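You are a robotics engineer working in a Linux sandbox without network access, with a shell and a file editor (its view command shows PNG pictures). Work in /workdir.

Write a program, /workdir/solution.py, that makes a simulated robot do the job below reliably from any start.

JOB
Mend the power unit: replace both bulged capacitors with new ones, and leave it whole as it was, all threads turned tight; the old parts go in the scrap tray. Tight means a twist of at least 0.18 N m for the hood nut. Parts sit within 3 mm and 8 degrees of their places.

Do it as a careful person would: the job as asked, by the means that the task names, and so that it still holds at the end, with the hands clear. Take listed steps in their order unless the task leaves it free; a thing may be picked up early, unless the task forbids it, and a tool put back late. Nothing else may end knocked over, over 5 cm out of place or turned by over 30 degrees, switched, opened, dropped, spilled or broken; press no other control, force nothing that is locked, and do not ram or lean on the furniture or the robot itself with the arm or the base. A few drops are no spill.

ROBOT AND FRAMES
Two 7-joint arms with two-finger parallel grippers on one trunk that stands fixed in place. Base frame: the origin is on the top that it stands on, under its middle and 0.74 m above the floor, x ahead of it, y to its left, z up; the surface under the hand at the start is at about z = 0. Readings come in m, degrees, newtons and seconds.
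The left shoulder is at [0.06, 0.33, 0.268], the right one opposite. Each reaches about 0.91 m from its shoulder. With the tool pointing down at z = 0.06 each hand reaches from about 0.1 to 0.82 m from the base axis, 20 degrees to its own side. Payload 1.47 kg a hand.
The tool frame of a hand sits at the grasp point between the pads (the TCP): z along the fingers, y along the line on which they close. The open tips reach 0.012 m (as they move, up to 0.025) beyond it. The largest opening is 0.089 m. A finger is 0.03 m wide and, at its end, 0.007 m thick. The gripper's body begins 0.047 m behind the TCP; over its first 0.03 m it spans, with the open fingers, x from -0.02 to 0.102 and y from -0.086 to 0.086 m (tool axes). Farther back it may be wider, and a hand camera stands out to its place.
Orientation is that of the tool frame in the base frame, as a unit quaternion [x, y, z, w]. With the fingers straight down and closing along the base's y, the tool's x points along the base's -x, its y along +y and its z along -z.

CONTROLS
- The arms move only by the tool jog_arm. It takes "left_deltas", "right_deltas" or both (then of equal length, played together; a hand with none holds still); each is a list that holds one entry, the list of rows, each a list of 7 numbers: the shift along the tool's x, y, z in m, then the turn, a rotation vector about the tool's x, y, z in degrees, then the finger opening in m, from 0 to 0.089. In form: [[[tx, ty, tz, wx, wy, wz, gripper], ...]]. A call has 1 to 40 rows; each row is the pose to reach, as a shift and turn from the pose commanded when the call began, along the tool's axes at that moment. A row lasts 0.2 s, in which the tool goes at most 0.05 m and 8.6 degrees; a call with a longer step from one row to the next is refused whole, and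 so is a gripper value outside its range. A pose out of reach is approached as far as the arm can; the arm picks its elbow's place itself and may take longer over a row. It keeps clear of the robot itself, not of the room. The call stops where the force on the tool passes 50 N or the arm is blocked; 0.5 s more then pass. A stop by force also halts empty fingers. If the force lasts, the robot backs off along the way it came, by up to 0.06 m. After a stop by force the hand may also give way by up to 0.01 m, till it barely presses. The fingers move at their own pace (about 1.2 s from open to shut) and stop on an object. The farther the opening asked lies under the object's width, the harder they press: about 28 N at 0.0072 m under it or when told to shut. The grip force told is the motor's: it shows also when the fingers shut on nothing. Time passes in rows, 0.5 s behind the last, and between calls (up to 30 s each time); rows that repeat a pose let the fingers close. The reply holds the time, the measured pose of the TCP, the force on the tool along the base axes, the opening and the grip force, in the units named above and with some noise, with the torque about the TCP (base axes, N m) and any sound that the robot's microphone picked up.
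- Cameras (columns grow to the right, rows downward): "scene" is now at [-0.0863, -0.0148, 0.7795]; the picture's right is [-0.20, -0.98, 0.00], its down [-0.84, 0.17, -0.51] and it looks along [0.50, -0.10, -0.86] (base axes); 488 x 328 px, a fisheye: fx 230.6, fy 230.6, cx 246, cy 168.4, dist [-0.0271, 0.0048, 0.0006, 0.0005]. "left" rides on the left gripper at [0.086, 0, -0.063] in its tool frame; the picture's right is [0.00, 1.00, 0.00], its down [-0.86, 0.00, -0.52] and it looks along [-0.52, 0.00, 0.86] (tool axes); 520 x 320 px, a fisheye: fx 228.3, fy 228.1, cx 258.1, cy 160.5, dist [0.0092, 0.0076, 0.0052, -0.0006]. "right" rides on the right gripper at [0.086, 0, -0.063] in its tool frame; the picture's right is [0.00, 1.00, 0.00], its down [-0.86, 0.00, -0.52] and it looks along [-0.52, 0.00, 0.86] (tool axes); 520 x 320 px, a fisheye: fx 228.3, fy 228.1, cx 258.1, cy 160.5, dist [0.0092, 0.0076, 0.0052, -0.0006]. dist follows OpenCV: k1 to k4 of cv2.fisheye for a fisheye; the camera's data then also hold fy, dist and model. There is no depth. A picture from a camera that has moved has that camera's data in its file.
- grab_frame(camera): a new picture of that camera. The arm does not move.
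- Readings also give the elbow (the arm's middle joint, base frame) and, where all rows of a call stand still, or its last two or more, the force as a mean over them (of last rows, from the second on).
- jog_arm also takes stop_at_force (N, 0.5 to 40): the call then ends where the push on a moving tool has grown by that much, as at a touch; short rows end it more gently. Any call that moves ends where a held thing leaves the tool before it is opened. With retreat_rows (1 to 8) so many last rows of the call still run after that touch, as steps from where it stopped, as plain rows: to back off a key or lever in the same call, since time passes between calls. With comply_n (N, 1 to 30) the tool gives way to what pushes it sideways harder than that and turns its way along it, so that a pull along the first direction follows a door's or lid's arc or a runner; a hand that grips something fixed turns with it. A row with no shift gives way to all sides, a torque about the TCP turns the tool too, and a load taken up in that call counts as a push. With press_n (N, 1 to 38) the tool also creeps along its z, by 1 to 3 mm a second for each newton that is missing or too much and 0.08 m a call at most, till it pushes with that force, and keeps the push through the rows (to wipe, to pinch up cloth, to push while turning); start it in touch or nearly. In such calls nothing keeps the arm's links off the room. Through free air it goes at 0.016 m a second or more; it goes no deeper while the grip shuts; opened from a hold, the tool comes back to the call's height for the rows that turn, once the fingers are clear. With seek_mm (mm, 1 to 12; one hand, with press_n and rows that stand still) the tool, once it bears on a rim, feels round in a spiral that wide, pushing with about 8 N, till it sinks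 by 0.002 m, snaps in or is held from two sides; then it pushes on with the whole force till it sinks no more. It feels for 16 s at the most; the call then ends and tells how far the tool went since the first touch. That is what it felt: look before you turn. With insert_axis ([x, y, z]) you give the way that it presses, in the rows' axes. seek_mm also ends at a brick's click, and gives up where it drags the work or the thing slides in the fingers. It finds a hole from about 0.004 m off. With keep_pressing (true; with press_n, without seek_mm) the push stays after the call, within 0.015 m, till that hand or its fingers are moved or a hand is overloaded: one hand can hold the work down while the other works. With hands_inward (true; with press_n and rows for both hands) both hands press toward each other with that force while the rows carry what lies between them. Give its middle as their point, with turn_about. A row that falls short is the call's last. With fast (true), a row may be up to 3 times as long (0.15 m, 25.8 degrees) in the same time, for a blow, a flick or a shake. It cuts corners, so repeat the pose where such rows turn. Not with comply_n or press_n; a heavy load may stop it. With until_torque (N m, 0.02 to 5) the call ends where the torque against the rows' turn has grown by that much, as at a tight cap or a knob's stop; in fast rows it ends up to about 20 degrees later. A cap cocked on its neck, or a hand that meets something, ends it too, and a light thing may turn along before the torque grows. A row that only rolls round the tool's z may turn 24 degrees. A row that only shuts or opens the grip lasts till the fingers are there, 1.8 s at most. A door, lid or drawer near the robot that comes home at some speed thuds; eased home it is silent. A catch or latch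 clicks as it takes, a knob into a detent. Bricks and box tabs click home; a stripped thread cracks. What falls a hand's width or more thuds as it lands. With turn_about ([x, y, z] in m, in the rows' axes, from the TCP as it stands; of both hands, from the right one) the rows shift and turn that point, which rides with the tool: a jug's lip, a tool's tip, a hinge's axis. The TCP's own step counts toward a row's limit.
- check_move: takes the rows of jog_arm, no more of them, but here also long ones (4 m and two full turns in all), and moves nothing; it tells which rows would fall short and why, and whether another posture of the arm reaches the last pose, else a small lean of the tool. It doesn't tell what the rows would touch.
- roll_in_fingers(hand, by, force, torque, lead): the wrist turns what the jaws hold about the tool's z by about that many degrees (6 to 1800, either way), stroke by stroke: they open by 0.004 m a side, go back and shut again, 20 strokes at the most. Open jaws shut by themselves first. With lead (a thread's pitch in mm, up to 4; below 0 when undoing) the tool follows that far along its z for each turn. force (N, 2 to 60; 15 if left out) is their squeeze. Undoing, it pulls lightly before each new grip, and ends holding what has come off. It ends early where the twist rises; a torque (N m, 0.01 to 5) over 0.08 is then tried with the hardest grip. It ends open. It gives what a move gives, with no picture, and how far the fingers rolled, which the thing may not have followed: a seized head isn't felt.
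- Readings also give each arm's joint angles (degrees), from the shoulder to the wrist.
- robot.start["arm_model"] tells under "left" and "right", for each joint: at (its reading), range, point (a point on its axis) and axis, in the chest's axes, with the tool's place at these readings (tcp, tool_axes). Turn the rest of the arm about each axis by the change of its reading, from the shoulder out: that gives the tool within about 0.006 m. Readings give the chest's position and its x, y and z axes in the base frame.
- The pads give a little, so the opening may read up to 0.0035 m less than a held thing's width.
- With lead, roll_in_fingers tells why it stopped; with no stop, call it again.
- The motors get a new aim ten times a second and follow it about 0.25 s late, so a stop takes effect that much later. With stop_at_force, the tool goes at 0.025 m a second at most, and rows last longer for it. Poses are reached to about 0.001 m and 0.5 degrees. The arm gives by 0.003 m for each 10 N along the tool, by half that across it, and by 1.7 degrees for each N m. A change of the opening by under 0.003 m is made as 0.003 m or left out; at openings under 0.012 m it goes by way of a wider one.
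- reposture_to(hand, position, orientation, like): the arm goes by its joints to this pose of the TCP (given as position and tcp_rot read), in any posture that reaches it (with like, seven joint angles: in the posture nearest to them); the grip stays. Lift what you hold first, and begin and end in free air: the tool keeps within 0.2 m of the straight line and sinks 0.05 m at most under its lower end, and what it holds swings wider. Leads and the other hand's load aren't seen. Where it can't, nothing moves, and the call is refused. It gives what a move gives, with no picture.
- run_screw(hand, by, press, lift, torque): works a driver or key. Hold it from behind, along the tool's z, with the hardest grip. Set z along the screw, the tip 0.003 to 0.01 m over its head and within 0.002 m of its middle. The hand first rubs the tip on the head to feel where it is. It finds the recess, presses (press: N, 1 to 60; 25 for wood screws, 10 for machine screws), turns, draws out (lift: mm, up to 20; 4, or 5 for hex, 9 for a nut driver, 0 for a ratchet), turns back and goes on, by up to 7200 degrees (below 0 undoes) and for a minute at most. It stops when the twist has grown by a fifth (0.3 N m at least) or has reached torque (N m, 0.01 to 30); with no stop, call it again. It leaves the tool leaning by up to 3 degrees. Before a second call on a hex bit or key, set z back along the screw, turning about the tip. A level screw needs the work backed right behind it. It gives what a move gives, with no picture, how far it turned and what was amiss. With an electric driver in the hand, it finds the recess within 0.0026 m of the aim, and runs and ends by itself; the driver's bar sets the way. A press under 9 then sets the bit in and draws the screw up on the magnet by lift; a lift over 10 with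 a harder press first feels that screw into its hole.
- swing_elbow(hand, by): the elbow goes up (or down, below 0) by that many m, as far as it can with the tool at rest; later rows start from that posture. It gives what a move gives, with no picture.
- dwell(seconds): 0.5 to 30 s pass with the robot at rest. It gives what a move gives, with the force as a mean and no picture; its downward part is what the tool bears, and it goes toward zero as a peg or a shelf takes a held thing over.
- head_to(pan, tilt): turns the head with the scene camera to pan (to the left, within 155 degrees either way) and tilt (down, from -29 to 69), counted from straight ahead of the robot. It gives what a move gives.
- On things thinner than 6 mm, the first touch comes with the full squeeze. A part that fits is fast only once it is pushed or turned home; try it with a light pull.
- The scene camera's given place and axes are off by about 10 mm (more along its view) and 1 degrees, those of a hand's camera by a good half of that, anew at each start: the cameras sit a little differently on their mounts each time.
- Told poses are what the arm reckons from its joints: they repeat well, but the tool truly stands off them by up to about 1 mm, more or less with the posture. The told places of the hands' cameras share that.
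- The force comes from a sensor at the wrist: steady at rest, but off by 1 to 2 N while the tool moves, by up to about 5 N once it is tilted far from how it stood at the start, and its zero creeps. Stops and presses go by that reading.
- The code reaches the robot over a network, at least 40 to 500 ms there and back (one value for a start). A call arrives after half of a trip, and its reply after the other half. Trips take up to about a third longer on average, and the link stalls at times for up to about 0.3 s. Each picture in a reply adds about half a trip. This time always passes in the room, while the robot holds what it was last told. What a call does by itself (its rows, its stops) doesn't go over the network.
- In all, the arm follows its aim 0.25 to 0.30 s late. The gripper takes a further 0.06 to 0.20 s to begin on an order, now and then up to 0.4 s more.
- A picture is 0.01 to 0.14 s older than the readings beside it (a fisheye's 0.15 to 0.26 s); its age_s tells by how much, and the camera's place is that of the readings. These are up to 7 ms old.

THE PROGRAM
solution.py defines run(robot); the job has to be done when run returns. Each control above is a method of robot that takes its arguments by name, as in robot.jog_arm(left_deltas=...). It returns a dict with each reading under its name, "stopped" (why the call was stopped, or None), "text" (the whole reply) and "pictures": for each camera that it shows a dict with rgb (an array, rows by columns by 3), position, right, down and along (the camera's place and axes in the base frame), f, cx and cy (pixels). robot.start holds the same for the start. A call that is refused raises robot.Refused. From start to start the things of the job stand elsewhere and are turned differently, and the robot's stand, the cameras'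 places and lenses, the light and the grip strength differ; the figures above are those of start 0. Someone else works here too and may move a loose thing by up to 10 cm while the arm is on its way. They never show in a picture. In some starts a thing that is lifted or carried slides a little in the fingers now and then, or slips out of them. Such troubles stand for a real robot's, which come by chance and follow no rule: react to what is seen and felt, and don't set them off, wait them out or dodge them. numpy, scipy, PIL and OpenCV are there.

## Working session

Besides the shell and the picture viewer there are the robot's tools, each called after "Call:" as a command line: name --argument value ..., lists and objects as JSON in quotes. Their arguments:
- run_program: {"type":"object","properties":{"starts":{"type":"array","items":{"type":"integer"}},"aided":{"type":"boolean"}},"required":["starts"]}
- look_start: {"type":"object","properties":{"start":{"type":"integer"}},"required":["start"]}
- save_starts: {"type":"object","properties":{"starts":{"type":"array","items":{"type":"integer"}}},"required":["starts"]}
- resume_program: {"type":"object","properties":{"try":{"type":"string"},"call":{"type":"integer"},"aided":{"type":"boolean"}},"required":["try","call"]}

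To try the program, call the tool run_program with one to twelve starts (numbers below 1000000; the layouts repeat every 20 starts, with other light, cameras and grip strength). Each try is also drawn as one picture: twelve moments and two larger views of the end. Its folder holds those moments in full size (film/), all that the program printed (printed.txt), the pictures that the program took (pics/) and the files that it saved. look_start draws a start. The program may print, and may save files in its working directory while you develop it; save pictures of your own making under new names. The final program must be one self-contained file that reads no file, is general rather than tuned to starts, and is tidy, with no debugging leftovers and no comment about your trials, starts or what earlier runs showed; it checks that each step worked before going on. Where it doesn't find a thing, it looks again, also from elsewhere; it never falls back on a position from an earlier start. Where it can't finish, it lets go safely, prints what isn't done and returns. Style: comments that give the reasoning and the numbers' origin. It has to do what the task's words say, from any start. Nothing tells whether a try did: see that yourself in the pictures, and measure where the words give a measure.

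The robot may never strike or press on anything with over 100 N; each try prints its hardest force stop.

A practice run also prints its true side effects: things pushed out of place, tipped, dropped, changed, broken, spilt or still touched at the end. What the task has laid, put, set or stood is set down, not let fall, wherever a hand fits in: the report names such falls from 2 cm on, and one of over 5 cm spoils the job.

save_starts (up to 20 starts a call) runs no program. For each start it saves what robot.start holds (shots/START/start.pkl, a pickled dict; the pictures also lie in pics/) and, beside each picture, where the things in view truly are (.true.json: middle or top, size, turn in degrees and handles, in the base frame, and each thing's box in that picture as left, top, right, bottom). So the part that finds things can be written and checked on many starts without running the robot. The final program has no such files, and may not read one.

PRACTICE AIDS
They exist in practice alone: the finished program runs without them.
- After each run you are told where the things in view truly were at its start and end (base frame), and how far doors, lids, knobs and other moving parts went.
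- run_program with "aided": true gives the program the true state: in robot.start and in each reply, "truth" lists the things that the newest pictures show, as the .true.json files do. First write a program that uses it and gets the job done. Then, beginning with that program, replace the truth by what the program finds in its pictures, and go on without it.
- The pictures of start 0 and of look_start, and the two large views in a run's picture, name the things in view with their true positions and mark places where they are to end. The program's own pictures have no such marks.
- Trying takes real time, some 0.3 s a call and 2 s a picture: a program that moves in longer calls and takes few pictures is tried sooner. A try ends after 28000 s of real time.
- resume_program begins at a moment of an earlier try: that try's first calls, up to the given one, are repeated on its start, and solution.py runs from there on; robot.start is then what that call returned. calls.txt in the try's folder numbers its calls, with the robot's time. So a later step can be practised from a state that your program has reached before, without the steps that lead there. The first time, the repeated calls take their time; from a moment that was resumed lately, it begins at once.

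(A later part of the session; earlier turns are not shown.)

Call:
run_program --starts '[100,101,102,103,104,105,106,107,108,109,110,111]' --aided true

```text
start 100: the program ran to its end; ended at 768 s after 390 calls; force stops 0; side effects: pu old2 was dropped, not set down; picture: runs/023_start100/film.png
truly, at the start (base frame, m): vented hood middle [0.399, 0.1, 0.062], turned -90.0 degrees; capacitor middle [0.278, -0.143, 0.02], turned 4.0 degrees; capacitor middle [0.319, -0.16, 0.041], turned -90.0 degrees; hood nut middle [0.399, 0.198, 0.083], turned -90.0 degrees; hood nut middle [0.399, 0.002, 0.083], turned -90.0 degrees; scrap top [0.405, -0.168, 0.012], turned 96.0 degrees; scrap tray middle [0.405, -0.168, 0.02], turned 96.0 degrees; power unit middle [0.399, 0.1, 0.05], turned -90.0 degrees; power unit leaflet middle [0.635, 0.1, 0.141], turned -90.0 degrees; power job board middle [0.474, 0.1, 0.012], turned -90.0 degrees
truly, at the end (base frame, m): clamp bar middle [0.395, 0.435, 0.012], turned 0.0 degrees; vented hood middle [0.395, 0.304, 0.043], turned 0.0 degrees; capacitor middle [0.278, -0.143, 0.02], turned 4.0 degrees; capacitor middle [0.397, 0.123, 0.043], turned -92.0 degrees; capacitor middle [0.319, -0.16, 0.041], turned -90.0 degrees; capacitor middle [0.393, 0.036, 0.038], turned -110.0 degrees; bulged capacitor middle [0.397, 0.168, 0.043], turned -92.0 degrees; bulged capacitor middle [0.413, 0.07, 0.038], turned -31.0 degrees; scrap top [0.405, -0.168, 0.012], turned 96.0 degrees; power unit middle [0.396, 0.102, 0.05], turned -92.0 degrees; power job board middle [0.474, 0.1, 0.012], turned -90.0 degrees; power unit leaflet middle [0.635, 0.1, 0.141], turned -90.0 degrees; scrap tray middle [0.405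, -0.168, 0.02], turned 96.0 degrees; pocket torch middle [0.085, -0.585, 0.048], turned -86.0 degrees; screen cloth middle [0.293, -0.686, 0.02], its own corners [[0.177, -0.641, 0.001], [0.224, -0.76, 0.001], [0.358, -0.703, 0.001], [0.304, -0.585, 0.001]], 20% lying open; valve carton middle [0.015, -0.585, 0.038], turned -86.0 degrees
END Trouble the fingers met something on the way down 767.6 ['get: the fallen capacitor is caught', 'get: the fingers met something on the way down', 'get: the fingers met something on the way down']

start 101: the program ran to its end; ended at 855 s after 350 calls; force stops 0; side effects: none; picture: runs/023_start101/film.png
truly, at the start (base frame, m): vented hood middle [0.399, 0.05, 0.062], turned -90.0 degrees; capacitor middle [0.269, -0.13, 0.02], turned -45.0 degrees; capacitor middle [0.319, -0.21, 0.041], turned -90.0 degrees; hood nut middle [0.399, 0.148, 0.083], turned -90.0 degrees; hood nut middle [0.399, -0.048, 0.083], turned -90.0 degrees; scrap top [0.397, -0.24, 0.012], turned -95.0 degrees; power unit middle [0.399, 0.05, 0.05], turned -90.0 degrees; power job board middle [0.474, 0.05, 0.012], turned -90.0 degrees; scrap tray middle [0.397, -0.24, 0.02], turned -95.0 degrees; power unit leaflet middle [0.635, 0.05, 0.141], turned -90.0 degrees
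truly, at the end (base frame, m): clamp bar middle [0.395, 0.386, 0.012], turned 0.0 degrees; vented hood middle [0.394, 0.255, 0.043], turned 0.0 degrees; capacitor middle [0.269, -0.13, 0.02], turned -45.0 degrees; capacitor middle [0.399, 0.072, 0.043], turned -90.0 degrees; capacitor middle [0.319, -0.21, 0.041], turned -90.0 degrees; capacitor middle [0.399, -0.016, 0.043], turned -90.0 degrees; hood nut middle [0.345, 0.346, 0.015], turned 73.0 degrees; bulged capacitor middle [0.4, -0.269, 0.024], turned 85.0 degrees; bulged capacitor middle [0.403, -0.214, 0.024], turned -94.0 degrees; scrap top [0.397, -0.24, 0.012], turned -95.0 degrees; scrap tray middle [0.397, -0.24, 0.02], turned -95.0 degrees; power unit middle [0.399, 0.05, 0.05], turned -90.0 degrees; power job board middle [0.474, 0.05, 0.012], turned -90.0 degrees; pocket torch middle [0.085, -0.635, 0.048], turned -86.0 degrees; power unit leaflet middle [0.635, 0.05, 0.141], turned -90.0 degrees; valve carton middle [0.015, -0.635, 0.038], turned -86.0 degrees
END ok 853.9 []

start 102: the program ran to its end; ended at 1406 s after 677 calls; force stops 0; side effects: none; picture: runs/023_start102/film.png
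truly, at the start (base frame, m): vented hood middle [0.399, 0.1, 0.062], turned -90.0 degrees; capacitor middle [0.244, -0.046, 0.02], turned 2.0 degrees; capacitor middle [0.373, -0.139, 0.02], turned -28.0 degrees; hood nut middle [0.399, 0.198, 0.083], turned -90.0 degrees; hood nut middle [0.399, 0.002, 0.083], turned -90.0 degrees; scrap top [0.325, -0.244, 0.012], turned -7.0 degrees; power unit leaflet middle [0.635, 0.1, 0.141], turned -90.0 degrees; power unit middle [0.399, 0.1, 0.05], turned -90.0 degrees; power job board middle [0.474, 0.1, 0.012], turned -90.0 degrees; scrap tray middle [0.325, -0.244, 0.02], turned -7.0 degrees
truly, at the end (base frame, m): clamp bar middle [0.395, 0.436, 0.012], turned 0.0 degrees; vented hood middle [0.395, 0.304, 0.043], turned 0.0 degrees; capacitor middle [0.244, -0.046, 0.02], turned 2.0 degrees; capacitor middle [0.373, -0.139, 0.02], turned -28.0 degrees; capacitor middle [0.399, 0.034, 0.043], turned -90.0 degrees; hood nut middle [0.345, 0.396, 0.015], turned 70.0 degrees; hood nut middle [0.444, 0.396, 0.015], turned 90.0 degrees; bulged capacitor middle [0.439, -0.197, 0.02], turned -101.0 degrees; scrap top [0.325, -0.244, 0.012], turned -7.0 degrees; scrap tray middle [0.325, -0.244, 0.02], turned -7.0 degrees; caddy leaflet middle [0.529, -0.55, 0.133], turned -90.0 degrees; pocket torch middle [0.085, -0.585, 0.048], turned -86.0 degrees; screen cloth middle [0.293, -0.686, 0.02], its own corners [[0.177, -0.641, 0.001], [0.224, -0.76, 0.001], [0.358, -0.703, 0.001], [0.304, -0.585, 0.001]], 20% lying open; valve carton middle [0.015, -0.585, 0.038], turned -86.0 degrees; power unit middle [0.399, 0.1, 0.05], turned -90.0 degrees; power job board middle [0.474, 0.1, 0.012], turned -90.0 degrees
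END AssertionError time cap 1405.5 ['get: the fallen capacitor cannot be gripped', 'get: the fallen capacitor cannot be gripped', 'get: the hand fell short of its goal', 'AssertionError: time cap']

start 103: the program ran to its end; ended at 559 s after 237 calls; force stops 0; side effects: pu old0 was dropped, not set down; picture: runs/023_start103/film.png
truly, at the start (base frame, m): vented hood middle [0.399, 0.1, 0.062], turned -90.0 degrees; capacitor middle [0.25, -0.004, 0.02], turned -162.0 degrees; capacitor middle [0.356, -0.242, 0.02], turned 90.0 degrees; hood nut middle [0.399, 0.198, 0.083], turned -90.0 degrees; hood nut middle [0.399, 0.002, 0.083], turned -90.0 degrees; scrap top [0.434, -0.135, 0.012], turned -90.0 degrees; power unit middle [0.399, 0.1, 0.05], turned -90.0 degrees; power job board middle [0.474, 0.1, 0.012], turned -90.0 degrees; power unit leaflet middle [0.635, 0.1, 0.141], turned -90.0 degrees; scrap tray middle [0.434, -0.135, 0.02], turned -90.0 degrees
truly, at the end (base frame, m): clamp bar middle [0.395, 0.436, 0.012], turned 0.0 degrees; vented hood middle [0.394, 0.305, 0.043], turned 0.0 degrees; capacitor middle [0.25, -0.004, 0.02], turned -162.0 degrees; capacitor middle [0.4, 0.122, 0.043], turned -91.0 degrees; capacitor middle [0.356, -0.242, 0.02], turned 90.0 degrees; capacitor middle [0.4, 0.035, 0.043], turned -91.0 degrees; bulged capacitor middle [0.435, 0.109, 0.038], turned -10.0 degrees; bulged capacitor middle [0.43, -0.109, 0.024], turned -90.0 degrees; scrap top [0.434, -0.135, 0.012], turned -90.0 degrees; power unit middle [0.4, 0.101, 0.05], turned -91.0 degrees; power job board middle [0.474, 0.1, 0.012], turned -90.0 degrees; power unit leaflet middle [0.635, 0.1, 0.141], turned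 -90.0 degrees; scrap tray middle [0.434, -0.135, 0.02], turned -90.0 degrees; pocket torch middle [0.085, -0.585, 0.048], turned -86.0 degrees; screen cloth middle [0.293, -0.686, 0.02], its own corners [[0.177, -0.641, 0.001], [0.224, -0.76, 0.001], [0.358, -0.703, 0.001], [0.304, -0.585, 0.001]], 20% lying open; valve carton middle [0.015, -0.585, 0.038], turned -86.0 degrees
END Trouble the fingers closed on 0.021 m instead of 0.025 m 558.7 ['get: the part slipped out of the fingers', 'get: the fingers closed on 0.021 m instead of 0.025 m', 'get: the fingers closed on 0.021 m instead of 0.025 m']

start 104: the program ran to its end; ended at 833 s after 413 calls; force stops 0; side effects: none; picture: runs/023_start104/film.png
truly, at the start (base frame, m): vented hood middle [0.399, 0.1, 0.062], turned -90.0 degrees; capacitor middle [0.251, -0.112, 0.02], turned 134.0 degrees; capacitor middle [0.355, -0.181, 0.021], turned 127.0 degrees; hood nut middle [0.399, 0.198, 0.083], turned -90.0 degrees; hood nut middle [0.399, 0.002, 0.083], turned -90.0 degrees; scrap top [0.434, -0.135, 0.012], turned -90.0 degrees; scrap tray middle [0.434, -0.135, 0.02], turned -90.0 degrees; power unit middle [0.399, 0.1, 0.05], turned -90.0 degrees; power job board middle [0.474, 0.1, 0.012], turned -90.0 degrees; power unit leaflet middle [0.635, 0.1, 0.141], turned -90.0 degrees; caddy leaflet middle [0.529, -0.55, 0.133], turned -90.0 degrees
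truly, at the end (base frame, m): clamp bar middle [0.396, 0.436, 0.012], turned 0.0 degrees; vented hood middle [0.395, 0.305, 0.043], turned 0.0 degrees; capacitor middle [0.251, -0.112, 0.02], turned 134.0 degrees; capacitor middle [0.397, 0.124, 0.044], turned -90.0 degrees; capacitor middle [0.354, -0.181, 0.021], turned 127.0 degrees; capacitor middle [0.399, 0.034, 0.043], turned -90.0 degrees; bulged capacitor middle [0.399, 0.166, 0.043], turned -90.0 degrees; bulged capacitor middle [0.432, -0.107, 0.024], turned -90.0 degrees; scrap top [0.434, -0.135, 0.012], turned -90.0 degrees; scrap tray middle [0.434, -0.135, 0.02], turned -90.0 degrees; power unit middle [0.399, 0.1, 0.05], turned -90.0 degrees; power job board middle [0.474, 0.1, 0.012], turned -90.0 degrees; power unit leaflet middle [0.635, 0.1, 0.141], turned -90.0 degrees; pocket torch middle [0.085, -0.585, 0.048], turned -86.0 degrees; screen cloth middle [0.293, -0.686, 0.02], its own corners [[0.177, -0.641, 0.001], [0.224, -0.76, 0.001], [0.358, -0.703, 0.001], [0.304, -0.585, 0.001]], 20% lying open; valve carton middle [0.015, -0.585, 0.038], turned -86.0 degrees
END ok 832.4 []

start 105: the program ran to its end; ended at 707 s after 337 calls; force stops 0; side effects: pu old0 was dropped, not set down; picture: runs/023_start105/film.png
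truly, at the start (base frame, m): vented hood middle [0.349, 0.15, 0.062], turned -90.0 degrees; capacitor middle [0.216, -0.093, 0.02], turned 45.0 degrees; capacitor middle [0.269, -0.11, 0.041], turned -90.0 degrees; hood nut middle [0.349, 0.248, 0.083], turned -90.0 degrees; hood nut middle [0.349, 0.052, 0.083], turned -90.0 degrees; scrap top [0.361, -0.146, 0.012], turned -178.0 degrees; scrap tray middle [0.361, -0.146, 0.02], turned -178.0 degrees; power unit leaflet middle [0.585, 0.15, 0.141], turned -90.0 degrees; power unit middle [0.349, 0.15, 0.05], turned -90.0 degrees; power job board middle [0.424, 0.15, 0.012], turned -90.0 degrees
truly, at the end (base frame, m): clamp bar middle [0.345, 0.486, 0.012], turned 0.0 degrees; vented hood middle [0.344, 0.355, 0.043], turned 0.0 degrees; capacitor middle [0.216, -0.093, 0.02], turned 45.0 degrees; capacitor middle [0.349, 0.172, 0.043], turned -90.0 degrees; capacitor middle [0.269, -0.11, 0.041], turned -90.0 degrees; capacitor middle [0.349, 0.084, 0.043], turned -90.0 degrees; bulged capacitor middle [0.22, 0.244, 0.02], turned 171.0 degrees; bulged capacitor middle [0.388, -0.145, 0.024], turned 2.0 degrees; scrap top [0.361, -0.146, 0.012], turned -178.0 degrees; power unit middle [0.349, 0.15, 0.05], turned -90.0 degrees; power job board middle [0.424, 0.15, 0.012], turned -90.0 degrees; screen cloth middle [0.243, -0.636, 0.02], its own corners [[0.127, -0.591, 0.001], [0.174, -0.71, 0.001], [0.308, -0.653, 0.001], [0.254, -0.535, 0.001]], 20% lying open; pocket torch middle [0.035, -0.535, 0.048], turned -86.0 degrees; power unit leaflet middle [0.585, 0.15, 0.141], turned -90.0 degrees; caddy leaflet middle [0.479, -0.5, 0.133], turned -90.0 degrees; valve carton middle [-0.035, -0.535, 0.038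], turned -86.0 degrees
END Trouble the capacitor is no longer where it was seen 706.9 ['get: the fingers met something on the way down', 'get: the capacitor is no longer where it was seen', 'get: the capacitor is no longer where it was seen', 'get: the capacitor is no longer where it was seen']

start 106: the program ran to its end; ended at 830 s after 386 calls; force stops 0; side effects: none; picture: runs/023_start106/film.png
truly, at the start (base frame, m): vented hood middle [0.349, 0.2, 0.062], turned -90.0 degrees; capacitor middle [0.21, -0.038, 0.02], turned 162.0 degrees; capacitor middle [0.319, -0.052, 0.02], turned 22.0 degrees; hood nut middle [0.349, 0.298, 0.083], turned -90.0 degrees; hood nut middle [0.349, 0.102, 0.083], turned -90.0 degrees; scrap top [0.384, -0.035, 0.012], turned -90.0 degrees; power unit leaflet middle [0.585, 0.2, 0.141], turned -90.0 degrees; scrap tray middle [0.384, -0.035, 0.02], turned -90.0 degrees; power unit middle [0.349, 0.2, 0.05], turned -90.0 degrees; power job board middle [0.424, 0.2, 0.012], turned -90.0 degrees
truly, at the end (base frame, m): clamp bar middle [0.346, 0.537, 0.012], turned 0.0 degrees; vented hood middle [0.345, 0.406, 0.043], turned 0.0 degrees; capacitor middle [0.21, -0.038, 0.02], turned 162.0 degrees; capacitor middle [0.348, 0.223, 0.043], turned -90.0 degrees; capacitor middle [0.319, -0.051, 0.02], turned 22.0 degrees; capacitor middle [0.349, 0.135, 0.043], turned -90.0 degrees; bulged capacitor middle [0.349, 0.266, 0.043], turned -90.0 degrees; bulged capacitor middle [0.388, -0.067, 0.024], turned 78.0 degrees; scrap top [0.384, -0.035, 0.012], turned -90.0 degrees; scrap tray middle [0.384, -0.035, 0.02], turned -90.0 degrees; power unit middle [0.349, 0.2, 0.05], turned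 -90.0 degrees; power job board middle [0.424, 0.2, 0.012], turned -90.0 degrees; power unit leaflet middle [0.585, 0.2, 0.141], turned -90.0 degrees; screen cloth middle [0.243, -0.586, 0.02], its own corners [[0.127, -0.541, 0.001], [0.174, -0.66, 0.001], [0.308, -0.603, 0.001], [0.254, -0.485, 0.001]], 20% lying open; pocket torch middle [0.035, -0.485, 0.048], turned -86.0 degrees; valve carton middle [-0.035, -0.485, 0.038], turned -86.0 degrees
END ok 829.6 []

start 107: the program ran to its end; ended at 1403 s after 645 calls; force stops 0; side effects: none; picture: runs/023_start107/film.png
truly, at the start (base frame, m): vented hood middle [0.399, 0.1, 0.062], turned -90.0 degrees; capacitor middle [0.271, -0.136, 0.02], turned -20.0 degrees; capacitor middle [0.321, -0.182, 0.041], turned -105.0 degrees; hood nut middle [0.399, 0.198, 0.083], turned -90.0 degrees; hood nut middle [0.399, 0.002, 0.083], turned -90.0 degrees; scrap top [0.422, -0.155, 0.012], turned 174.0 degrees; scrap tray middle [0.422, -0.155, 0.02], turned 174.0 degrees; power unit middle [0.399, 0.1, 0.05], turned -90.0 degrees; power unit leaflet middle [0.635, 0.1, 0.141], turned -90.0 degrees; power job board middle [0.474, 0.1, 0.012], turned -90.0 degrees
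truly, at the end (base frame, m): clamp bar middle [0.395, 0.435, 0.012], turned 0.0 degrees; vented hood middle [0.394, 0.289, 0.043], turned 0.0 degrees; capacitor middle [0.271, -0.136, 0.02], turned -20.0 degrees; capacitor middle [0.399, 0.122, 0.043], turned -90.0 degrees; capacitor middle [0.312, -0.215, 0.02], turned -1.0 degrees; capacitor middle [0.399, 0.034, 0.043], turned -90.0 degrees; hood nut middle [0.35, 0.375, 0.015], turned 59.0 degrees; hood nut middle [0.444, 0.396, 0.015], turned 90.0 degrees; bulged capacitor middle [0.514, 0.138, 0.02], turned 86.0 degrees; bulged capacitor middle [0.397, -0.14, 0.024], turned -6.0 degrees; scrap top [0.422, -0.155, 0.012], turned 174.0 degrees; power unit middle [0.399, 0.1, 0.05], turned -90.0 degrees; power job board middle [0.474, 0.1, 0.012], turned -90.0 degrees; pocket torch middle [0.085, -0.585, 0.048], turned -86.0 degrees; screen cloth middle [0.293, -0.686, 0.02], its own corners [[0.177, -0.641, 0.001], [0.224, -0.76, 0.001], [0.358, -0.703, 0.001], [0.304, -0.585, 0.001]], 20% lying open; valve carton middle [0.015, -0.585, 0.038], turned -86.0 degrees
END AssertionError time cap 1402.8 ['take off: the part slipped out of the fingers', 'take off: the part slipped out of the fingers', 'take off: the part slipped out of the fingers', 'take off: the part slipped out of the fingers', 'get: the hand fell short of its goal', 'get: the fingers met something on the way down']

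start 108: the program ran to its end; ended at 403 s after 172 calls; force stops 0; side effects: pu old2 was dropped, not set down; picture: runs/023_start108/film.png
truly, at the start (base frame, m): vented hood middle [0.349, 0.15, 0.062], turned -90.0 degrees; capacitor middle [0.195, 0.076, 0.02], turned -119.0 degrees; capacitor middle [0.279, -0.21, 0.02], turned 146.0 degrees; hood nut middle [0.349, 0.248, 0.083], turned -90.0 degrees; hood nut middle [0.349, 0.052, 0.083], turned -90.0 degrees; scrap top [0.375, -0.102, 0.012], turned -26.0 degrees; scrap tray middle [0.375, -0.102, 0.02], turned -26.0 degrees; power unit leaflet middle [0.585, 0.15, 0.141], turned -90.0 degrees; power unit middle [0.349, 0.15, 0.05], turned -90.0 degrees; power job board middle [0.424, 0.15, 0.012], turned -90.0 degrees
truly, at the end (base frame, m): clamp bar middle [0.345, 0.486, 0.012], turned 0.0 degrees; vented hood middle [0.344, 0.355, 0.043], turned 0.0 degrees; capacitor middle [0.196, 0.076, 0.02], turned -119.0 degrees; capacitor middle [0.349, 0.172, 0.043], turned -90.0 degrees; capacitor middle [0.279, -0.21, 0.02], turned 146.0 degrees; capacitor middle [0.349, 0.084, 0.043], turned -90.0 degrees; bulged capacitor middle [0.349, 0.216, 0.043], turned -90.0 degrees; bulged capacitor middle [0.38, 0.153, 0.038], turned 102.0 degrees; scrap top [0.375, -0.102, 0.012], turned -26.0 degrees; power unit middle [0.349, 0.15, 0.05], turned -90.0 degrees; power job board middle [0.424, 0.15, 0.012], turned -90.0 degrees; power unit leaflet middle [0.585, 0.15, 0.141], turned -90.0 degrees; scrap tray middle [0.375, -0.102, 0.02], turned -26.0 degrees; screen cloth middle [0.243, -0.636, 0.02], its own corners [[0.127, -0.591, 0.001], [0.174, -0.71, 0.001], [0.308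, -0.653, 0.001], [0.254, -0.535, 0.001]], 20% lying open; pocket torch middle [0.035, -0.535, 0.048], turned -86.0 degrees; caddy leaflet middle [0.479, -0.5, 0.133], turned -90.0 degrees
END Trouble the fingers met something on the way down 402.8 ['get: the fingers met something on the way down', 'get: the fingers met something on the way down', 'get: the fingers met something on the way down']

start 109: the program ran to its end; ended at 837 s after 396 calls; force stops 0; side effects: none; picture: runs/023_start109/film.png
truly, at the start (base frame, m): vented hood middle [0.349, 0.1, 0.062], turned -90.0 degrees; capacitor middle [0.179, -0.098, 0.02], turned -95.0 degrees; capacitor middle [0.269, -0.16, 0.041], turned -90.0 degrees; hood nut middle [0.349, 0.198, 0.083], turned -90.0 degrees; hood nut middle [0.349, 0.002, 0.083], turned -90.0 degrees; scrap top [0.374, -0.172, 0.012], turned -23.0 degrees; scrap tray middle [0.374, -0.172, 0.02], turned -23.0 degrees; power unit middle [0.349, 0.1, 0.05], turned -90.0 degrees; power unit leaflet middle [0.585, 0.1, 0.141], turned -90.0 degrees; power job board middle [0.424, 0.1, 0.012], turned -90.0 degrees; caddy leaflet middle [0.479, -0.55, 0.133], turned -90.0 degrees
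truly, at the end (base frame, m): clamp bar middle [0.345, 0.435, 0.012], turned 0.0 degrees; vented hood middle [0.344, 0.305, 0.043], turned 0.0 degrees; capacitor middle [0.179, -0.098, 0.02], turned -95.0 degrees; capacitor middle [0.348, 0.122, 0.043], turned -90.0 degrees; capacitor middle [0.269, -0.16, 0.041], turned -90.0 degrees; capacitor middle [0.349, 0.034, 0.043], turned -90.0 degrees; bulged capacitor middle [0.4, -0.185, 0.024], turned -23.0 degrees; bulged capacitor middle [0.35, -0.16, 0.024], turned -24.0 degrees; scrap top [0.374, -0.172, 0.012], turned -23.0 degrees; scrap tray middle [0.374, -0.172, 0.02], turned -23.0 degrees; power unit middle [0.349, 0.1, 0.05], turned -90.0 degrees; power job board middle [0.424, 0.1, 0.012], turned -90.0 degrees; power unit leaflet middle [0.585, 0.1, 0.141], turned -90.0 degrees; screen cloth middle [0.243, -0.686, 0.02], its own corners [[0.127, -0.641, 0.001], [0.174, -0.76, 0.001], [0.308, -0.703, 0.001], [0.254, -0.585, 0.001]], 20% lying open; pocket torch middle [0.035, -0.585, 0.048], turned -86.0 degrees; caddy leaflet middle [0.479, -0.55, 0.133], turned -90.0 degrees
END ok 836.5 ['get: the fingers closed on 0.000 m instead of 0.025 m', 'get: the fingers closed on 0.000 m instead of 0.025 m', 'get: the fingers closed on 0.000 m instead of 0.025 m']

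start 110: the program ran to its end; ended at 459 s after 219 calls; force stops 0; side effects: pu old2 was dropped, not set down; picture: runs/023_start110/film.png
truly, at the start (base frame, m): vented hood middle [0.399, 0.1, 0.062], turned -90.0 degrees; capacitor middle [0.266, -0.068, 0.02], turned -110.0 degrees; capacitor middle [0.319, -0.16, 0.041], turned -90.0 degrees; hood nut middle [0.399, 0.198, 0.083], turned -90.0 degrees; hood nut middle [0.399, 0.002, 0.083], turned -90.0 degrees; scrap top [0.434, -0.135, 0.012], turned -90.0 degrees; power unit middle [0.399, 0.1, 0.05], turned -90.0 degrees; power unit leaflet middle [0.635, 0.1, 0.141], turned -90.0 degrees; power job board middle [0.474, 0.1, 0.012], turned -90.0 degrees; scrap tray middle [0.434, -0.135, 0.02], turned -90.0 degrees
truly, at the end (base frame, m): clamp bar middle [0.395, 0.436, 0.012], turned 0.0 degrees; vented hood middle [0.394, 0.305, 0.043], turned 0.0 degrees; capacitor middle [0.266, -0.068, 0.02], turned -110.0 degrees; capacitor middle [0.399, 0.122, 0.043], turned -90.0 degrees; capacitor middle [0.319, -0.16, 0.041], turned -90.0 degrees; capacitor middle [0.399, 0.034, 0.043], turned -90.0 degrees; bulged capacitor middle [0.399, 0.166, 0.043], turned -90.0 degrees; bulged capacitor middle [0.511, 0.113, 0.02], turned -90.0 degrees; scrap top [0.434, -0.135, 0.012], turned -90.0 degrees; power unit leaflet middle [0.638, 0.1, 0.141], turned -90.0 degrees; power job board middle [0.474, 0.1, 0.012], turned -90.0 degrees; power unit middle [0.399, 0.1, 0.05], turned -90.0 degrees; scrap tray middle [0.434, -0.135, 0.02], turned -90.0 degrees; pocket torch middle [0.085, -0.585, 0.048], turned -86.0 degrees; screen cloth middle [0.293, -0.686, 0.02], its own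 corners [[0.177, -0.641, 0.001], [0.224, -0.76, 0.001], [0.358, -0.703, 0.001], [0.304, -0.585, 0.001]], 20% lying open; valve carton middle [0.015, -0.585, 0.038], turned -86.0 degrees
END Trouble the fingers met something on the way down 459.0 ['get: the fingers met something on the way down', 'get: the fingers met something on the way down', 'get: the fingers met something on the way down']

start 111: the program ran to its end; ended at 697 s after 365 calls; force stops 0; side effects: none; picture: runs/023_start111/film.png
truly, at the start (base frame, m): vented hood middle [0.399, 0.1, 0.062], turned -90.0 degrees; capacitor middle [0.267, 0.104, 0.02], turned 158.0 degrees; capacitor middle [0.363, -0.245, 0.02], turned 63.0 degrees; hood nut middle [0.399, 0.198, 0.083], turned -90.0 degrees; hood nut middle [0.399, 0.002, 0.083], turned -90.0 degrees; scrap top [0.434, -0.135, 0.012], turned -90.0 degrees; scrap tray middle [0.434, -0.135, 0.02], turned -90.0 degrees; power unit middle [0.399, 0.1, 0.05], turned -90.0 degrees; power unit leaflet middle [0.635, 0.1, 0.141], turned -90.0 degrees; power job board middle [0.474, 0.1, 0.012], turned -90.0 degrees
truly, at the end (base frame, m): clamp bar middle [0.395, 0.436, 0.012], turned 0.0 degrees; vented hood middle [0.395, 0.306, 0.043], turned 0.0 degrees; capacitor middle [0.267, 0.104, 0.02], turned 158.0 degrees; capacitor middle [0.39, 0.142, 0.044], turned -88.0 degrees; capacitor middle [0.363, -0.245, 0.02], turned 63.0 degrees; capacitor middle [0.397, 0.051, 0.043], turned -87.0 degrees; bulged capacitor middle [0.414, 0.154, 0.038], turned 21.0 degrees; bulged capacitor middle [0.446, -0.109, 0.024], turned -90.0 degrees; scrap top [0.434, -0.135, 0.012], turned -90.0 degrees; power unit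 middle [0.394, 0.117, 0.05], turned -87.0 degrees; power job board middle [0.474, 0.1, 0.012], turned -90.0 degrees; power unit leaflet middle [0.635, 0.1, 0.141], turned -90.0 degrees; scrap tray middle [0.434, -0.135, 0.02], turned -90.0 degrees; pocket torch middle [0.085, -0.585, 0.048], turned -86.0 degrees; screen cloth middle [0.293, -0.686, 0.02], its own corners [[0.177, -0.641, 0.001], [0.224, -0.76, 0.001], [0.358, -0.703, 0.001], [0.304, -0.585, 0.001]], 20% lying open; valve carton middle [0.015, -0.585, 0.038], turned -86.0 degrees
END Trouble the fingers met something on the way down 696.7 ['get: the fingers met something on the way down', 'get: the fallen capacitor cannot be gripped', 'get: the fallen capacitor cannot be gripped', 'get: the fingers met something on the way down']
```

```bash
cd /workdir; for s in 100 101 102 103 104 105; do echo "=========== $s"; grep -E "^(== |\* (stray|fish|drag|pregrasp|lying|loose|spare|cap)|get:|END)" runs/023_start$s/log.txt | cut -c1-170 | head -70; done
```

```text
=========== 100
== 0 clear the right arm away 0
== 1 find the unit 4.4
== 2 take the left nut off 25.5
== 3 take the right nut off 108.1
== 4 take the hood off 192.0
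== 5 take the clamp bar off 221.6
== 6 tell the bulged capacitors 247.0
== DROP 0 270.8 [ -0.18 -21.68 140.3 ]
* stray 1022.05 [12.53 -1.2  39.54] [ 0.98  0.17 -0.05]
* fish -0.003855 [11.96  1.41 15.  ] 2.07 0.037
* drag [-22.96 -19.31   0.  ] [15.75  2.8  36.  ]
* stray 1103.53 [ -3.84 -18.43  39.5 ] [0.98 0.16 0.08]
* fish 0.003 [-17.77  -2.89  15.  ] 9.23 0.037
== DROP 1 328.6 [ 10.56   5.35 135.4 ]
* stray 710.63 [-16.52  -3.04  36.84] [-0.95  0.32 -0.01]
* fish 0.001843 [-21.93  10.06  20.  ] 161.32 0.034
== DROP 2 357.4 [ 33.73  15.6  135.5 ]
* stray 289.01 [19.98 41.48 50.07] [-0.46  0.14 -0.88]
* fish 0.003 [17.22 -5.24 30.  ] 163.06 0.037
== DROP 3 391.0 [ 28.76   3.89 135.  ]
* stray 732.64 [29.12 11.16 38.28] [-0.63 -0.77 -0.09]
* fish -0.001072 [12.43 20.8  20.  ] -113.04 0.037
* drag [-28.35 -34.95   0.  ] [ 2.33 -1.89 36.  ]
* stray 879.96 [  9.38 -19.24  42.18] [-0.51 -0.8   0.31]
* fish 0.003 [ -6.48 -10.1   25.  ] -122.68 0.037
== DROP 4 451.4 [ 33.76 -42.5  134.6 ]
* stray 817.50 [  8.67 -20.51  37.25] [ 0.61  0.79 -0.02]
* fish 0.003 [-6.81 -9.93 15.  ] 60.22 0.037
== DROP 5 489.0 [  9.72 -68.26 135.2 ]
* stray 633.55 [-15.88 -90.04  51.45] [-0.02 -0.13  0.99]
* fish 0.003 [-11.35  -3.96  15.  ] -163.69 0.037
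== DROP 6 519.3 [ 34.82 -22.5  135.5 ]
* stray 818.24 [ -4.76 -19.18  41.03] [0.91 0.33 0.24]
* fish 0.003 [-11.28  -4.09  20.  ] 19.94 0.037
== DROP 7 555.8 [  4.19 -56.97 135.2 ]
* stray 923.30 [-27.03  13.77  45.66] [-0.04 -0.86  0.51]
* stray 920.31 [-25.24  13.49  41.9 ] [ 0.13 -0.95  0.3 ]
* fish 0.001548 [  4.11 -24.02  20.  ] -90.27 0.034
== DROP 8 602.6 [ -1.83 -45.88 134.8 ]
* stray 451.81 [ 27.74 -70.7   65.51] [ 0.53  0.02 -0.85]
* fish 0.003 [ 0.  0. 15.] 1.69 0.037
== DROP 9 632.2 [ 22.08  38.67 134.6 ]
* stray 681.42 [20.96 52.53 67.98] [-0.63 -0.63  0.46]
* fish 0.002352 [14.7  10.62 15.  ] -151.16 0.037
== DROP 10 655.7 [ -1.69 -20.48 134.4 ]
* stray 1126.64 [  1.99 -21.27  39.32] [-0.84 -0.55 -0.05]
* fish 0.001232 [ 0.  0. 20.] -146.83 0.029
== DROP 11 686.6 [-20.41 -10.52 135.  ]
* stray 782.88 [ 15.98 -33.89  42.87] [-0.49 -0.82  0.31]
* fish 0.003 [-12.38 -20.56  25.  ] -121.06 0.037
get: the fallen capacitor is caught
* stray 768.47 [ 14.47 -34.31  41.81] [-0.4  -0.9   0.19]
* fish 0.003 [-10.75 -21.88  15.  ] -106.08 0.034
get: the fingers met something on the way down
* stray 760.38 [ 14.46 -34.46  42.15] [-0.4  -0.89  0.21]
* fish 0.003 [-10.71 -21.9   15.  ] -105.98 0.034
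get: the fingers met something on the way down
END Trouble the fingers met something on the way down 767.6
=========== 101
== 0 clear the right arm away 0
== 1 find the unit 3.8
== 2 take the left nut off 29.4
== 3 take the right nut off 120.7
== 4 take the hood off 214.1
== 5 take the clamp bar off 251.5
== 6 tell the bulged capacitors 289.1
== DROP 0 359.4 [ -0.19  66.01 146.9 ]
* stray 490.31 [ 6.64 64.66 45.26] [-0.87 -0.05 -0.49]
* fish 0.001265 [12.1  -0.93 25.  ] -193.00 0.037
== DROP 1 392.7 [ -4.4   87.91 135.6 ]
* stray 942.77 [-39.52  70.72  40.69] [-0.98 -0.19  0.02]
* fish 0.003 [ 0.  0. 15.] -168.90 0.037
== DROP 2 432.6 [ -7.69  79.4  135.  ]
* stray 810.60 [-37.86  71.6   39.21] [ 0.97  0.2  -0.12]
* fish 0.003 [ 0.  0. 15.] 11.71 0.037
== DROP 3 469.0 [ -3.2   90.51 134.7 ]
* stray 645.85 [13.64 63.67 36.69] [-0.2   0.98 -0.01]
* fish 0.003 [-6.27 23.24 20.  ] 109.40 0.037
== DROP 4 504.9 [ 23.1   90.62 134.8 ]
* stray 630.78 [35.14 94.31 39.41] [-0.7  -0.71 -0.02]
* fish 0.003 [12.61 12.84 15.  ] -134.49 0.037
== DROP 5 539.8 [-23.38  50.6  134.8 ]
* stray 828.93 [-26.93  51.16  38.33] [-0.81 -0.59  0.05]
* fish 0.003 [17.34 16.92 15.  ] -127.86 0.037
== DROP 6 574.6 [ -1.8   90.71 135.  ]
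* stray 894.50 [-37.64  36.34  46.23] [0.2  0.9  0.39]
* fish 0.003 [ 5.15 23.44 15.  ] 77.60 0.037
== DROP 7 614.6 [ -4.19  62.61 134.8 ]
* stray 997.93 [ 8.28 56.93 38.84] [0.99 0.11 0.1 ]
* fish -0.002304 [24.21 -0.8  20.  ] -9.70 0.037
* drag [-59.64  -6.58   0.  ] [ 0.  0. 36.]
* stray 821.39 [-47.64  53.67  40.32] [-0.99 -0.12  0.03]
* fish 0.003 [ 0.  0. 15.] -173.34 0.037
== DROP 8 686.6 [-21.59  65.8  135.1 ]
* stray 1090.44 [-17.85  61.95  38.96] [ 0.5  -0.86  0.05]
* fish 0.003 [ 3.02 -5.19 15.  ] -59.81 0.037
== DROP 9 722.8 [ 24.51  83.12 135.1 ]
* stray 909.62 [ 4.82 62.74 40.78] [ 0.27 -0.94  0.23]
* fish 0.003 [-4.93 17.31 15.  ] -74.12 0.037
== DROP 10 761.6 [ 33.3   89.92 134.4 ]
* stray 671.66 [10.09 60.33 38.23] [ 0.19  0.98 -0.07]
* fish 5.857e-05 [ -8.02 -22.86  15.  ] 62.84 0.037
* drag [-44.15   8.71   0.  ] [ 0.  0. 36.]
* stray 869.38 [-13.35  68.26  38.15] [ 0.12  0.99 -0.08]
* fish 0.003 [ 0.  0. 15.] 83.32 0.037
== SCRAP 829.8
END ok 853.9
=========== 102
== 0 clear the right arm away 0
== 1 find the unit 3.8
== 2 take the left nut off 26.7
== 3 take the right nut off 111.7
== 4 take the hood off 199.8
== 5 take the clamp bar off 233.6
== 6 tell the bulged capacitors 262.3
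== DROP 0 295.2 [ -0.11 -21.88 100.  ]
* stray 868.44 [ 14.93 -19.13  38.28] [ 0.94  0.34 -0.06]
* fish 0.002881 [-5.64 -2.04 15.  ] 19.90 0.029
== DROP 1 326.3 [ 10.11  11.28 135.3 ]
* stray 606.89 [ 19.37 -48.5   43.18] [-0.35  0.86  0.38]
* stray 590.88 [ 22.05 -50.89  46.18] [ 0.28 -0.79  0.54]
* fish -0.007412 [-3.02 11.63 15.  ] -78.22 0.037
* drag [-10.15  28.23   0.  ] [-2.59 16.07 36.  ]
* stray 593.93 [ 20.33 -49.51  41.47] [-0.27  0.92  0.27]
* fish -0.001467 [-10.63  21.53  20.  ] 114.48 0.034
* drag [-8.51 28.77  0.  ] [-1.66 16.19 36.  ]
* stray 820.25 [ 17.24 -24.29  37.58] [-0.42  0.91 -0.01]
* fish 0.003 [-10.18  21.74  15.  ] 115.09 0.037
== DROP 2 433.4 [ 15.82   8.51 135.5 ]
* stray 527.43 [22.22 36.47 38.74] [-0.26  0.97 -0.02]
* fish -0.005135 [  9.47 -22.3   20.  ] 120.86 0.037
* drag [ 15.39 -57.99   0.  ] [ 2.9   0.77 36.  ]
* stray 524.08 [23.35 31.98 42.32] [ 0.51 -0.81  0.29]
* stray 530.96 [21.7  34.51 37.42] [-0.43  0.9  -0.04]
* fish -0.004144 [  9.69 -22.37  20.  ] 123.60 0.034
* drag [  6.48 -13.53   0.  ] [  9.62 -13.13  36.  ]
* stray 540.65 [21.59 34.5  37.91] [-0.41  0.91 -0.02]
* fish -0.003688 [  9.26 -22.56  20.  ] 122.49 0.034
* drag [  6.22 -13.65   0.  ] [  9.36 -13.32  36.  ]
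* stray 534.57 [21.54 34.72 37.84] [-0.42  0.91 -0.06]
* fish -0.00398 [ 11.44 -21.18  20.  ] 122.67 0.029
* drag [  6.26 -13.63   0.  ] [  9.41 -13.29  36.  ]
* stray 535.56 [21.48 34.65 38.95] [-0.42  0.91 -0.02]
* fish -0.004047 [  9.46 -22.47  20.  ] 123.01 0.034
* drag [  6.34 -13.59   0.  ] [-0.66  8.52 36.  ]
get: the fallen capacitor cannot be gripped
* stray 529.72 [21.43 34.74 38.99] [-0.41  0.91  0.05]
* fish -0.003886 [  9.22 -22.57  20.  ] 122.38 0.034
* drag [  6.19 -13.66   0.  ] [  9.34 -13.33  36.  ]
* stray 546.02 [21.64 34.48 39.02] [-0.43  0.9  -0.05]
* fish -0.004203 [ 11.85 -20.95  20.  ] 123.81 0.029
* drag [  6.53 -13.5    0.  ] [-0.78  8.51 36.  ]
* stray 545.28 [21.7  34.37 39.35] [-0.42  0.91 -0.04]
* fish -0.003597 [  9.3  -22.54  20.  ] 122.59 0.034
* drag [  6.24 -13.64   0.  ] [-0.6   8.52 36.  ]
* stray 528.80 [21.67 34.61 38.71] [-0.42  0.9  -0.09]
* fish -0.003948 [  9.41 -22.5   20.  ] 122.85 0.034
* drag [  6.3  -13.61   0.  ] [  9.45 -13.26  36.  ]
* stray 540.04 [22.4  33.76 39.33] [-0.42  0.9  -0.09]
* fish -0.003109 [  9.42 -22.49  20.  ] 122.89 0.034
* drag [  6.31 -13.61   0.  ] [  9.46 -13.25  36.  ]
get: the fallen capacitor cannot be gripped
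* stray 556.09 [24.43 27.75 43.62] [ 0.44 -0.8  -0.41]
* fish -0.002571 [  8.71 -15.75  15.  ] -61.06 0.029
* drag [  7.26 -13.13   0.  ] [ 10.37 -12.55  36.  ]
* stray 615.20 [28.06 24.73 41.34] [-0.4   0.88  0.24]
* fish 0.003 [  9.87 -21.88  15.  ] 114.29 0.037
== DROP 3 792.0 [  9.37 -90.63 134.9 ]
* stray 60.05 [-1.42 15.4  62.28] [ 0.07  0.33 -0.94]
* cap 0.93 [243.38 -50.39  20.5 ] [ 0.02 -1.   -0.  ] 1.40
* cap 0.44 [450.07 -16.76  20.5 ] [ 1.   -0.01  0.  ] -90.51
* cap 0.82 [243.65 -50.62  20.5 ] [ 0.05 -1.    0.  ] 2.83
* cap 0.30 [186.06  88.9   20.5 ] [ 1. -0.  0.] -90.21
* cap 0.43 [361.02 -16.59  20.5 ] [-1.    0.02 -0.  ] -91.18
* cap 0.50 [467.96 275.07  20.5 ] [-0. -1. -0.] -0.26
* cap 0.52 [341.17 273.7   20.5 ] [-0. -1. -0.] -0.08566
* cap 0.46 [435.81 337.31  28.87] [0.02 0.98 0.19] -30.30
* cap 0.79 [ 370.09 -142.47   20.5 ] [-0.48 -0.88 -0.  ] -28.68
=========== 103
== 0 clear the right arm away 0
== 1 find the unit 3.7
== 2 take the left nut off 28.8
== 3 take the right nut off 118.6
== 4 take the hood off 208.8
== 5 take the clamp bar off 245.0
== 6 tell the bulged capacitors 275.7
== DROP 0 343.1 [ -0.1   66.16 109.2 ]
* stray 709.22 [11.38 66.34 46.95] [0.77 0.03 0.64]
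* fish 0.002955 [ 6.24  0.22 25.  ] -14.11 0.037
== DROP 1 378.8 [-11.7   88.56 134.5 ]
* stray 654.81 [-52.71  59.86  38.39] [-1.   -0.01 -0.01]
* stray 693.22 [-52.6   59.93  38.58] [-1.    0.01  0.01]
* fish 0.003 [ 0.  0. 15.] 179.60 0.037
== DROP 2 437.1 [ 25.98  11.75 134.8 ]
* stray 1077.32 [30.16 13.21 39.47] [0.04 1.   0.09]
* fish -0.0002631 [  1.81 -18.08  15.  ] 103.53 0.037
* drag [14.99 -0.65  0.  ] [ 3.   -0.13 36.  ]
* stray 970.07 [37.05 11.56 46.13] [-0.27 -0.74 -0.61]
* fish 0.002129 [ 7.44 16.81 25.  ] -102.22 0.034
get: the part slipped out of the fingers
* stray 926.10 [39.55 12.11 46.3 ] [0.36 0.72 0.6 ]
* fish 0.002136 [ 5.68 17.25 25.  ] 79.47 0.037
get: the fingers closed on 0.021 m instead of 0.025 m
* stray 924.04 [39.87 12.   46.35] [0.36 0.71 0.61]
* fish 0.002354 [ 5.89 17.18 25.  ] 78.70 0.037
get: the fingers closed on 0.021 m instead of 0.025 m
END Trouble the fingers closed on 0.021 m instead of 0.025 m 558.7
=========== 104
== 0 clear the right arm away 0
== 1 find the unit 4.3
== 2 take the left nut off 26.1
== 3 take the right nut off 108.6
== 4 take the hood off 194.5
== 5 take the clamp bar off 226.8
== 6 tell the bulged capacitors 254.7
== DROP 0 285.0 [ -0.51 -22.16 140.4 ]
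* stray 1000.54 [12.99  0.38 38.89] [ 0.93  0.34 -0.12]
* fish -0.001183 [-21.36 -11.42  20.  ] 35.91 0.037
* drag [-42.31 -15.33   0.  ] [16.07  2.63 36.  ]
* stray 1082.78 [-14.72 -12.47  38.37] [ 0.95  0.32 -0.05]
* fish 0.003 [-5.6  -2.22 20.  ] 26.88 0.037
== DROP 1 345.6 [ 16.63 -43.56 135.1 ]
* stray 915.52 [  0.53 -12.68  38.63] [ 0.32  0.95 -0.01]
* fish 0.003 [ 0.  0. 15.] 71.21 0.037
== DROP 2 380.7 [ -2.72 -19.98 134.9 ]
* stray 754.68 [ -0.96 -12.63  38.22] [0.08 1.   0.05]
* fish 0.003 [ 0.  0. 15.] 85.16 0.037
== DROP 3 417.7 [ -0.64 -32.46 134.9 ]
* stray 752.81 [ -0.16 -29.59  38.22] [ 0.46 -0.88  0.08]
* fish 0.003 [ 0.  0. 15.] -62.56 0.037
== DROP 4 451.3 [-21.62 -36.59 135.1 ]
* stray -131.25 [-1.69 34.57 60.08] [ 0.09  0.97 -0.23]
* cap 0.59 [250.51  91.03  23.11] [ 0.97 -0.15  0.2 ] 85.69
* pregrasp 0.46 [ 0.83  0.73 -0.  ]
== DROP 5 499.1 [ 24.63   4.7  134.8 ]
* stray 674.82 [ -4.94 -10.    37.45] [ 0.22  0.97 -0.  ]
* fish 0.003 [ 0.  0. 15.] 77.00 0.037
== DROP 6 540.2 [ -3.27 -11.98 135.1 ]
* stray 831.88 [ 11.39 -38.8   40.08] [ 0.9  -0.42 -0.14]
* fish 0.002955 [-20.19  13.39  20.  ] -41.32 0.037
== DROP 7 570.1 [  7.92  38.29 134.6 ]
* stray 275.99 [55.78 23.45 50.01] [0.69 0.27 0.67]
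* stray 289.61 [59.53 23.45 38.63] [ 0.96  0.23 -0.16]
* fish 0.003 [23.35  5.55 15.  ] 13.37 0.037
== DROP 8 617.2 [ 16.8   -7.55 134.8 ]
* stray 657.63 [44.9   4.31 42.19] [ 0.97 -0.16  0.2 ]
* fish 0.003 [24.21 -0.47 15.  ] 6.59 0.037
== DROP 9 643.9 [  4.89   9.97 135.  ]
* stray 768.46 [-28.44 -30.56  37.9 ] [-0.32  0.95  0.07]
* stray 735.90 [-26.9  -34.5   37.32] [ 0.31 -0.95 -0.04]
* fish 0.003 [ 2.16 -5.62 15.  ] -63.65 0.037
== DROP 10 694.3 [ 17.69  27.35 134.6 ]
* stray 817.19 [35.96  5.16 39.24] [0.74 0.67 0.07]
* fish -0.002895 [ 8.46  8.57 20.  ] 50.00 0.037
* drag [-33.44 -30.11   0.  ] [-13.9   -8.48  36.  ]
* stray 852.35 [  1.33 -15.33  43.1 ] [0.62 0.69 0.37]
* fish 0.003 [-4.03 -4.44 15.  ] 47.76 0.037
== DROP 11 759.0 [ 20.7  -23.43 135.3 ]
* stray 917.71 [ 18.9  -25.84  38.59] [-0.01 -1.    0.02]
* fish -0.0005164 [-3.31 24.   15.  ] -74.30 0.037
* drag [-15.     0.08   0.  ] [ 0.  0. 36.]
* stray 1087.03 [  3.89 -25.6   38.6 ] [-0.02 -1.    0.05]
* fish 0.003 [ 0.  0. 15.] -91.05 0.037
== SCRAP 811.8
END ok 832.4
=========== 105
== 0 clear the right arm away 0
== 1 find the unit 4.0
== 2 take the left nut off 25.9
== 3 take the right nut off 121.3
== 4 take the hood off 207.1
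== 5 take the clamp bar off 238.4
== 6 tell the bulged capacitors 266.4
== DROP 0 330.6 [ -0.23  66.12 128.3 ]
* stray 437.37 [ 8.04 64.94 40.04] [ 0.96 -0.26  0.14]
* fish 0.002427 [ 5.8  -1.55 20.  ] -14.95 0.029
get: the fingers met something on the way down
* stray 604.62 [ 6.85 62.99 42.91] [ 0.93 -0.07  0.36]
* fish 0.0004284 [11.93 -1.61 20.  ] -12.01 0.037
* drag [-44.89   3.15   0.  ] [ 0.  0. 36.]
* stray 874.81 [ 1.2  62.37 38.46] [ 0.69 -0.72 -0.1 ]
* fish 0.003 [-3.97  4.53 15.  ] -54.01 0.037
== DROP 1 410.6 [ 33.91  89.76 134.8 ]
* stray 477.46 [52.54 89.81 41.69] [ 0.97 -0.06  0.24]
* fish 0.003 [23.96 -1.45 15.  ] -3.47 0.037
== DROP 2 444.7 [ -1.49  90.42 134.6 ]
* stray 529.93 [-48.76  34.94  42.96] [-0.83  0.53  0.2 ]
* stray 568.75 [-48.97  34.83  40.76] [-0.85  0.51  0.12]
* fish 0.003 [-10.26   6.22  15.  ] 148.78 0.037
== DROP 3 496.2 [  6.91  89.7  134.7 ]
* stray 695.77 [20.52 37.99 48.87] [-0.28  0.46 -0.84]
* fish 0.002867 [16.48 -8.37 30.  ] 166.18 0.037
== DROP 4 524.8 [  8.23 -15.5  134.7 ]
* stray -0 [ -64.  -114.    38.5] [0.71 0.   0.71]
* cap 0.47 [448.81 249.27  20.5 ] [-0.68 -0.74 -0.  ] 137.38
* cap 0.69 [449.55 243.83  20.5 ] [-0.69 -0.73 -0.  ] 136.57
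* pregrasp 0.36 [-0.07  1.61 -0.  ]
== DROP 5 583.5 [ -9.39  32.93 135.  ]
* stray -0 [ -64.  -114.    38.5] [0.71 0.   0.71]
* cap 0.61 [219.82 249.33  20.5 ] [0.18 0.98 0.  ] -10.35
* pregrasp 0.16 [ 0.34  0.75 -0.  ]
get: the capacitor is no longer where it was seen
* cap 0.61 [220.   249.09  20.5 ] [ 0.16  0.99 -0.  ] -8.97
* pregrasp 0.24 [-0.5  -0.35 -0.  ]
get: the capacitor is no longer where it was seen
* cap 0.61 [219.79 248.91  20.5 ] [ 0.17  0.99 -0.  ] -9.63
* pregrasp 0.24 [-0.64 -0.51 -0.  ]
get: the capacitor is no longer where it was seen
END Trouble the capacitor is no longer where it was seen 706.9
```

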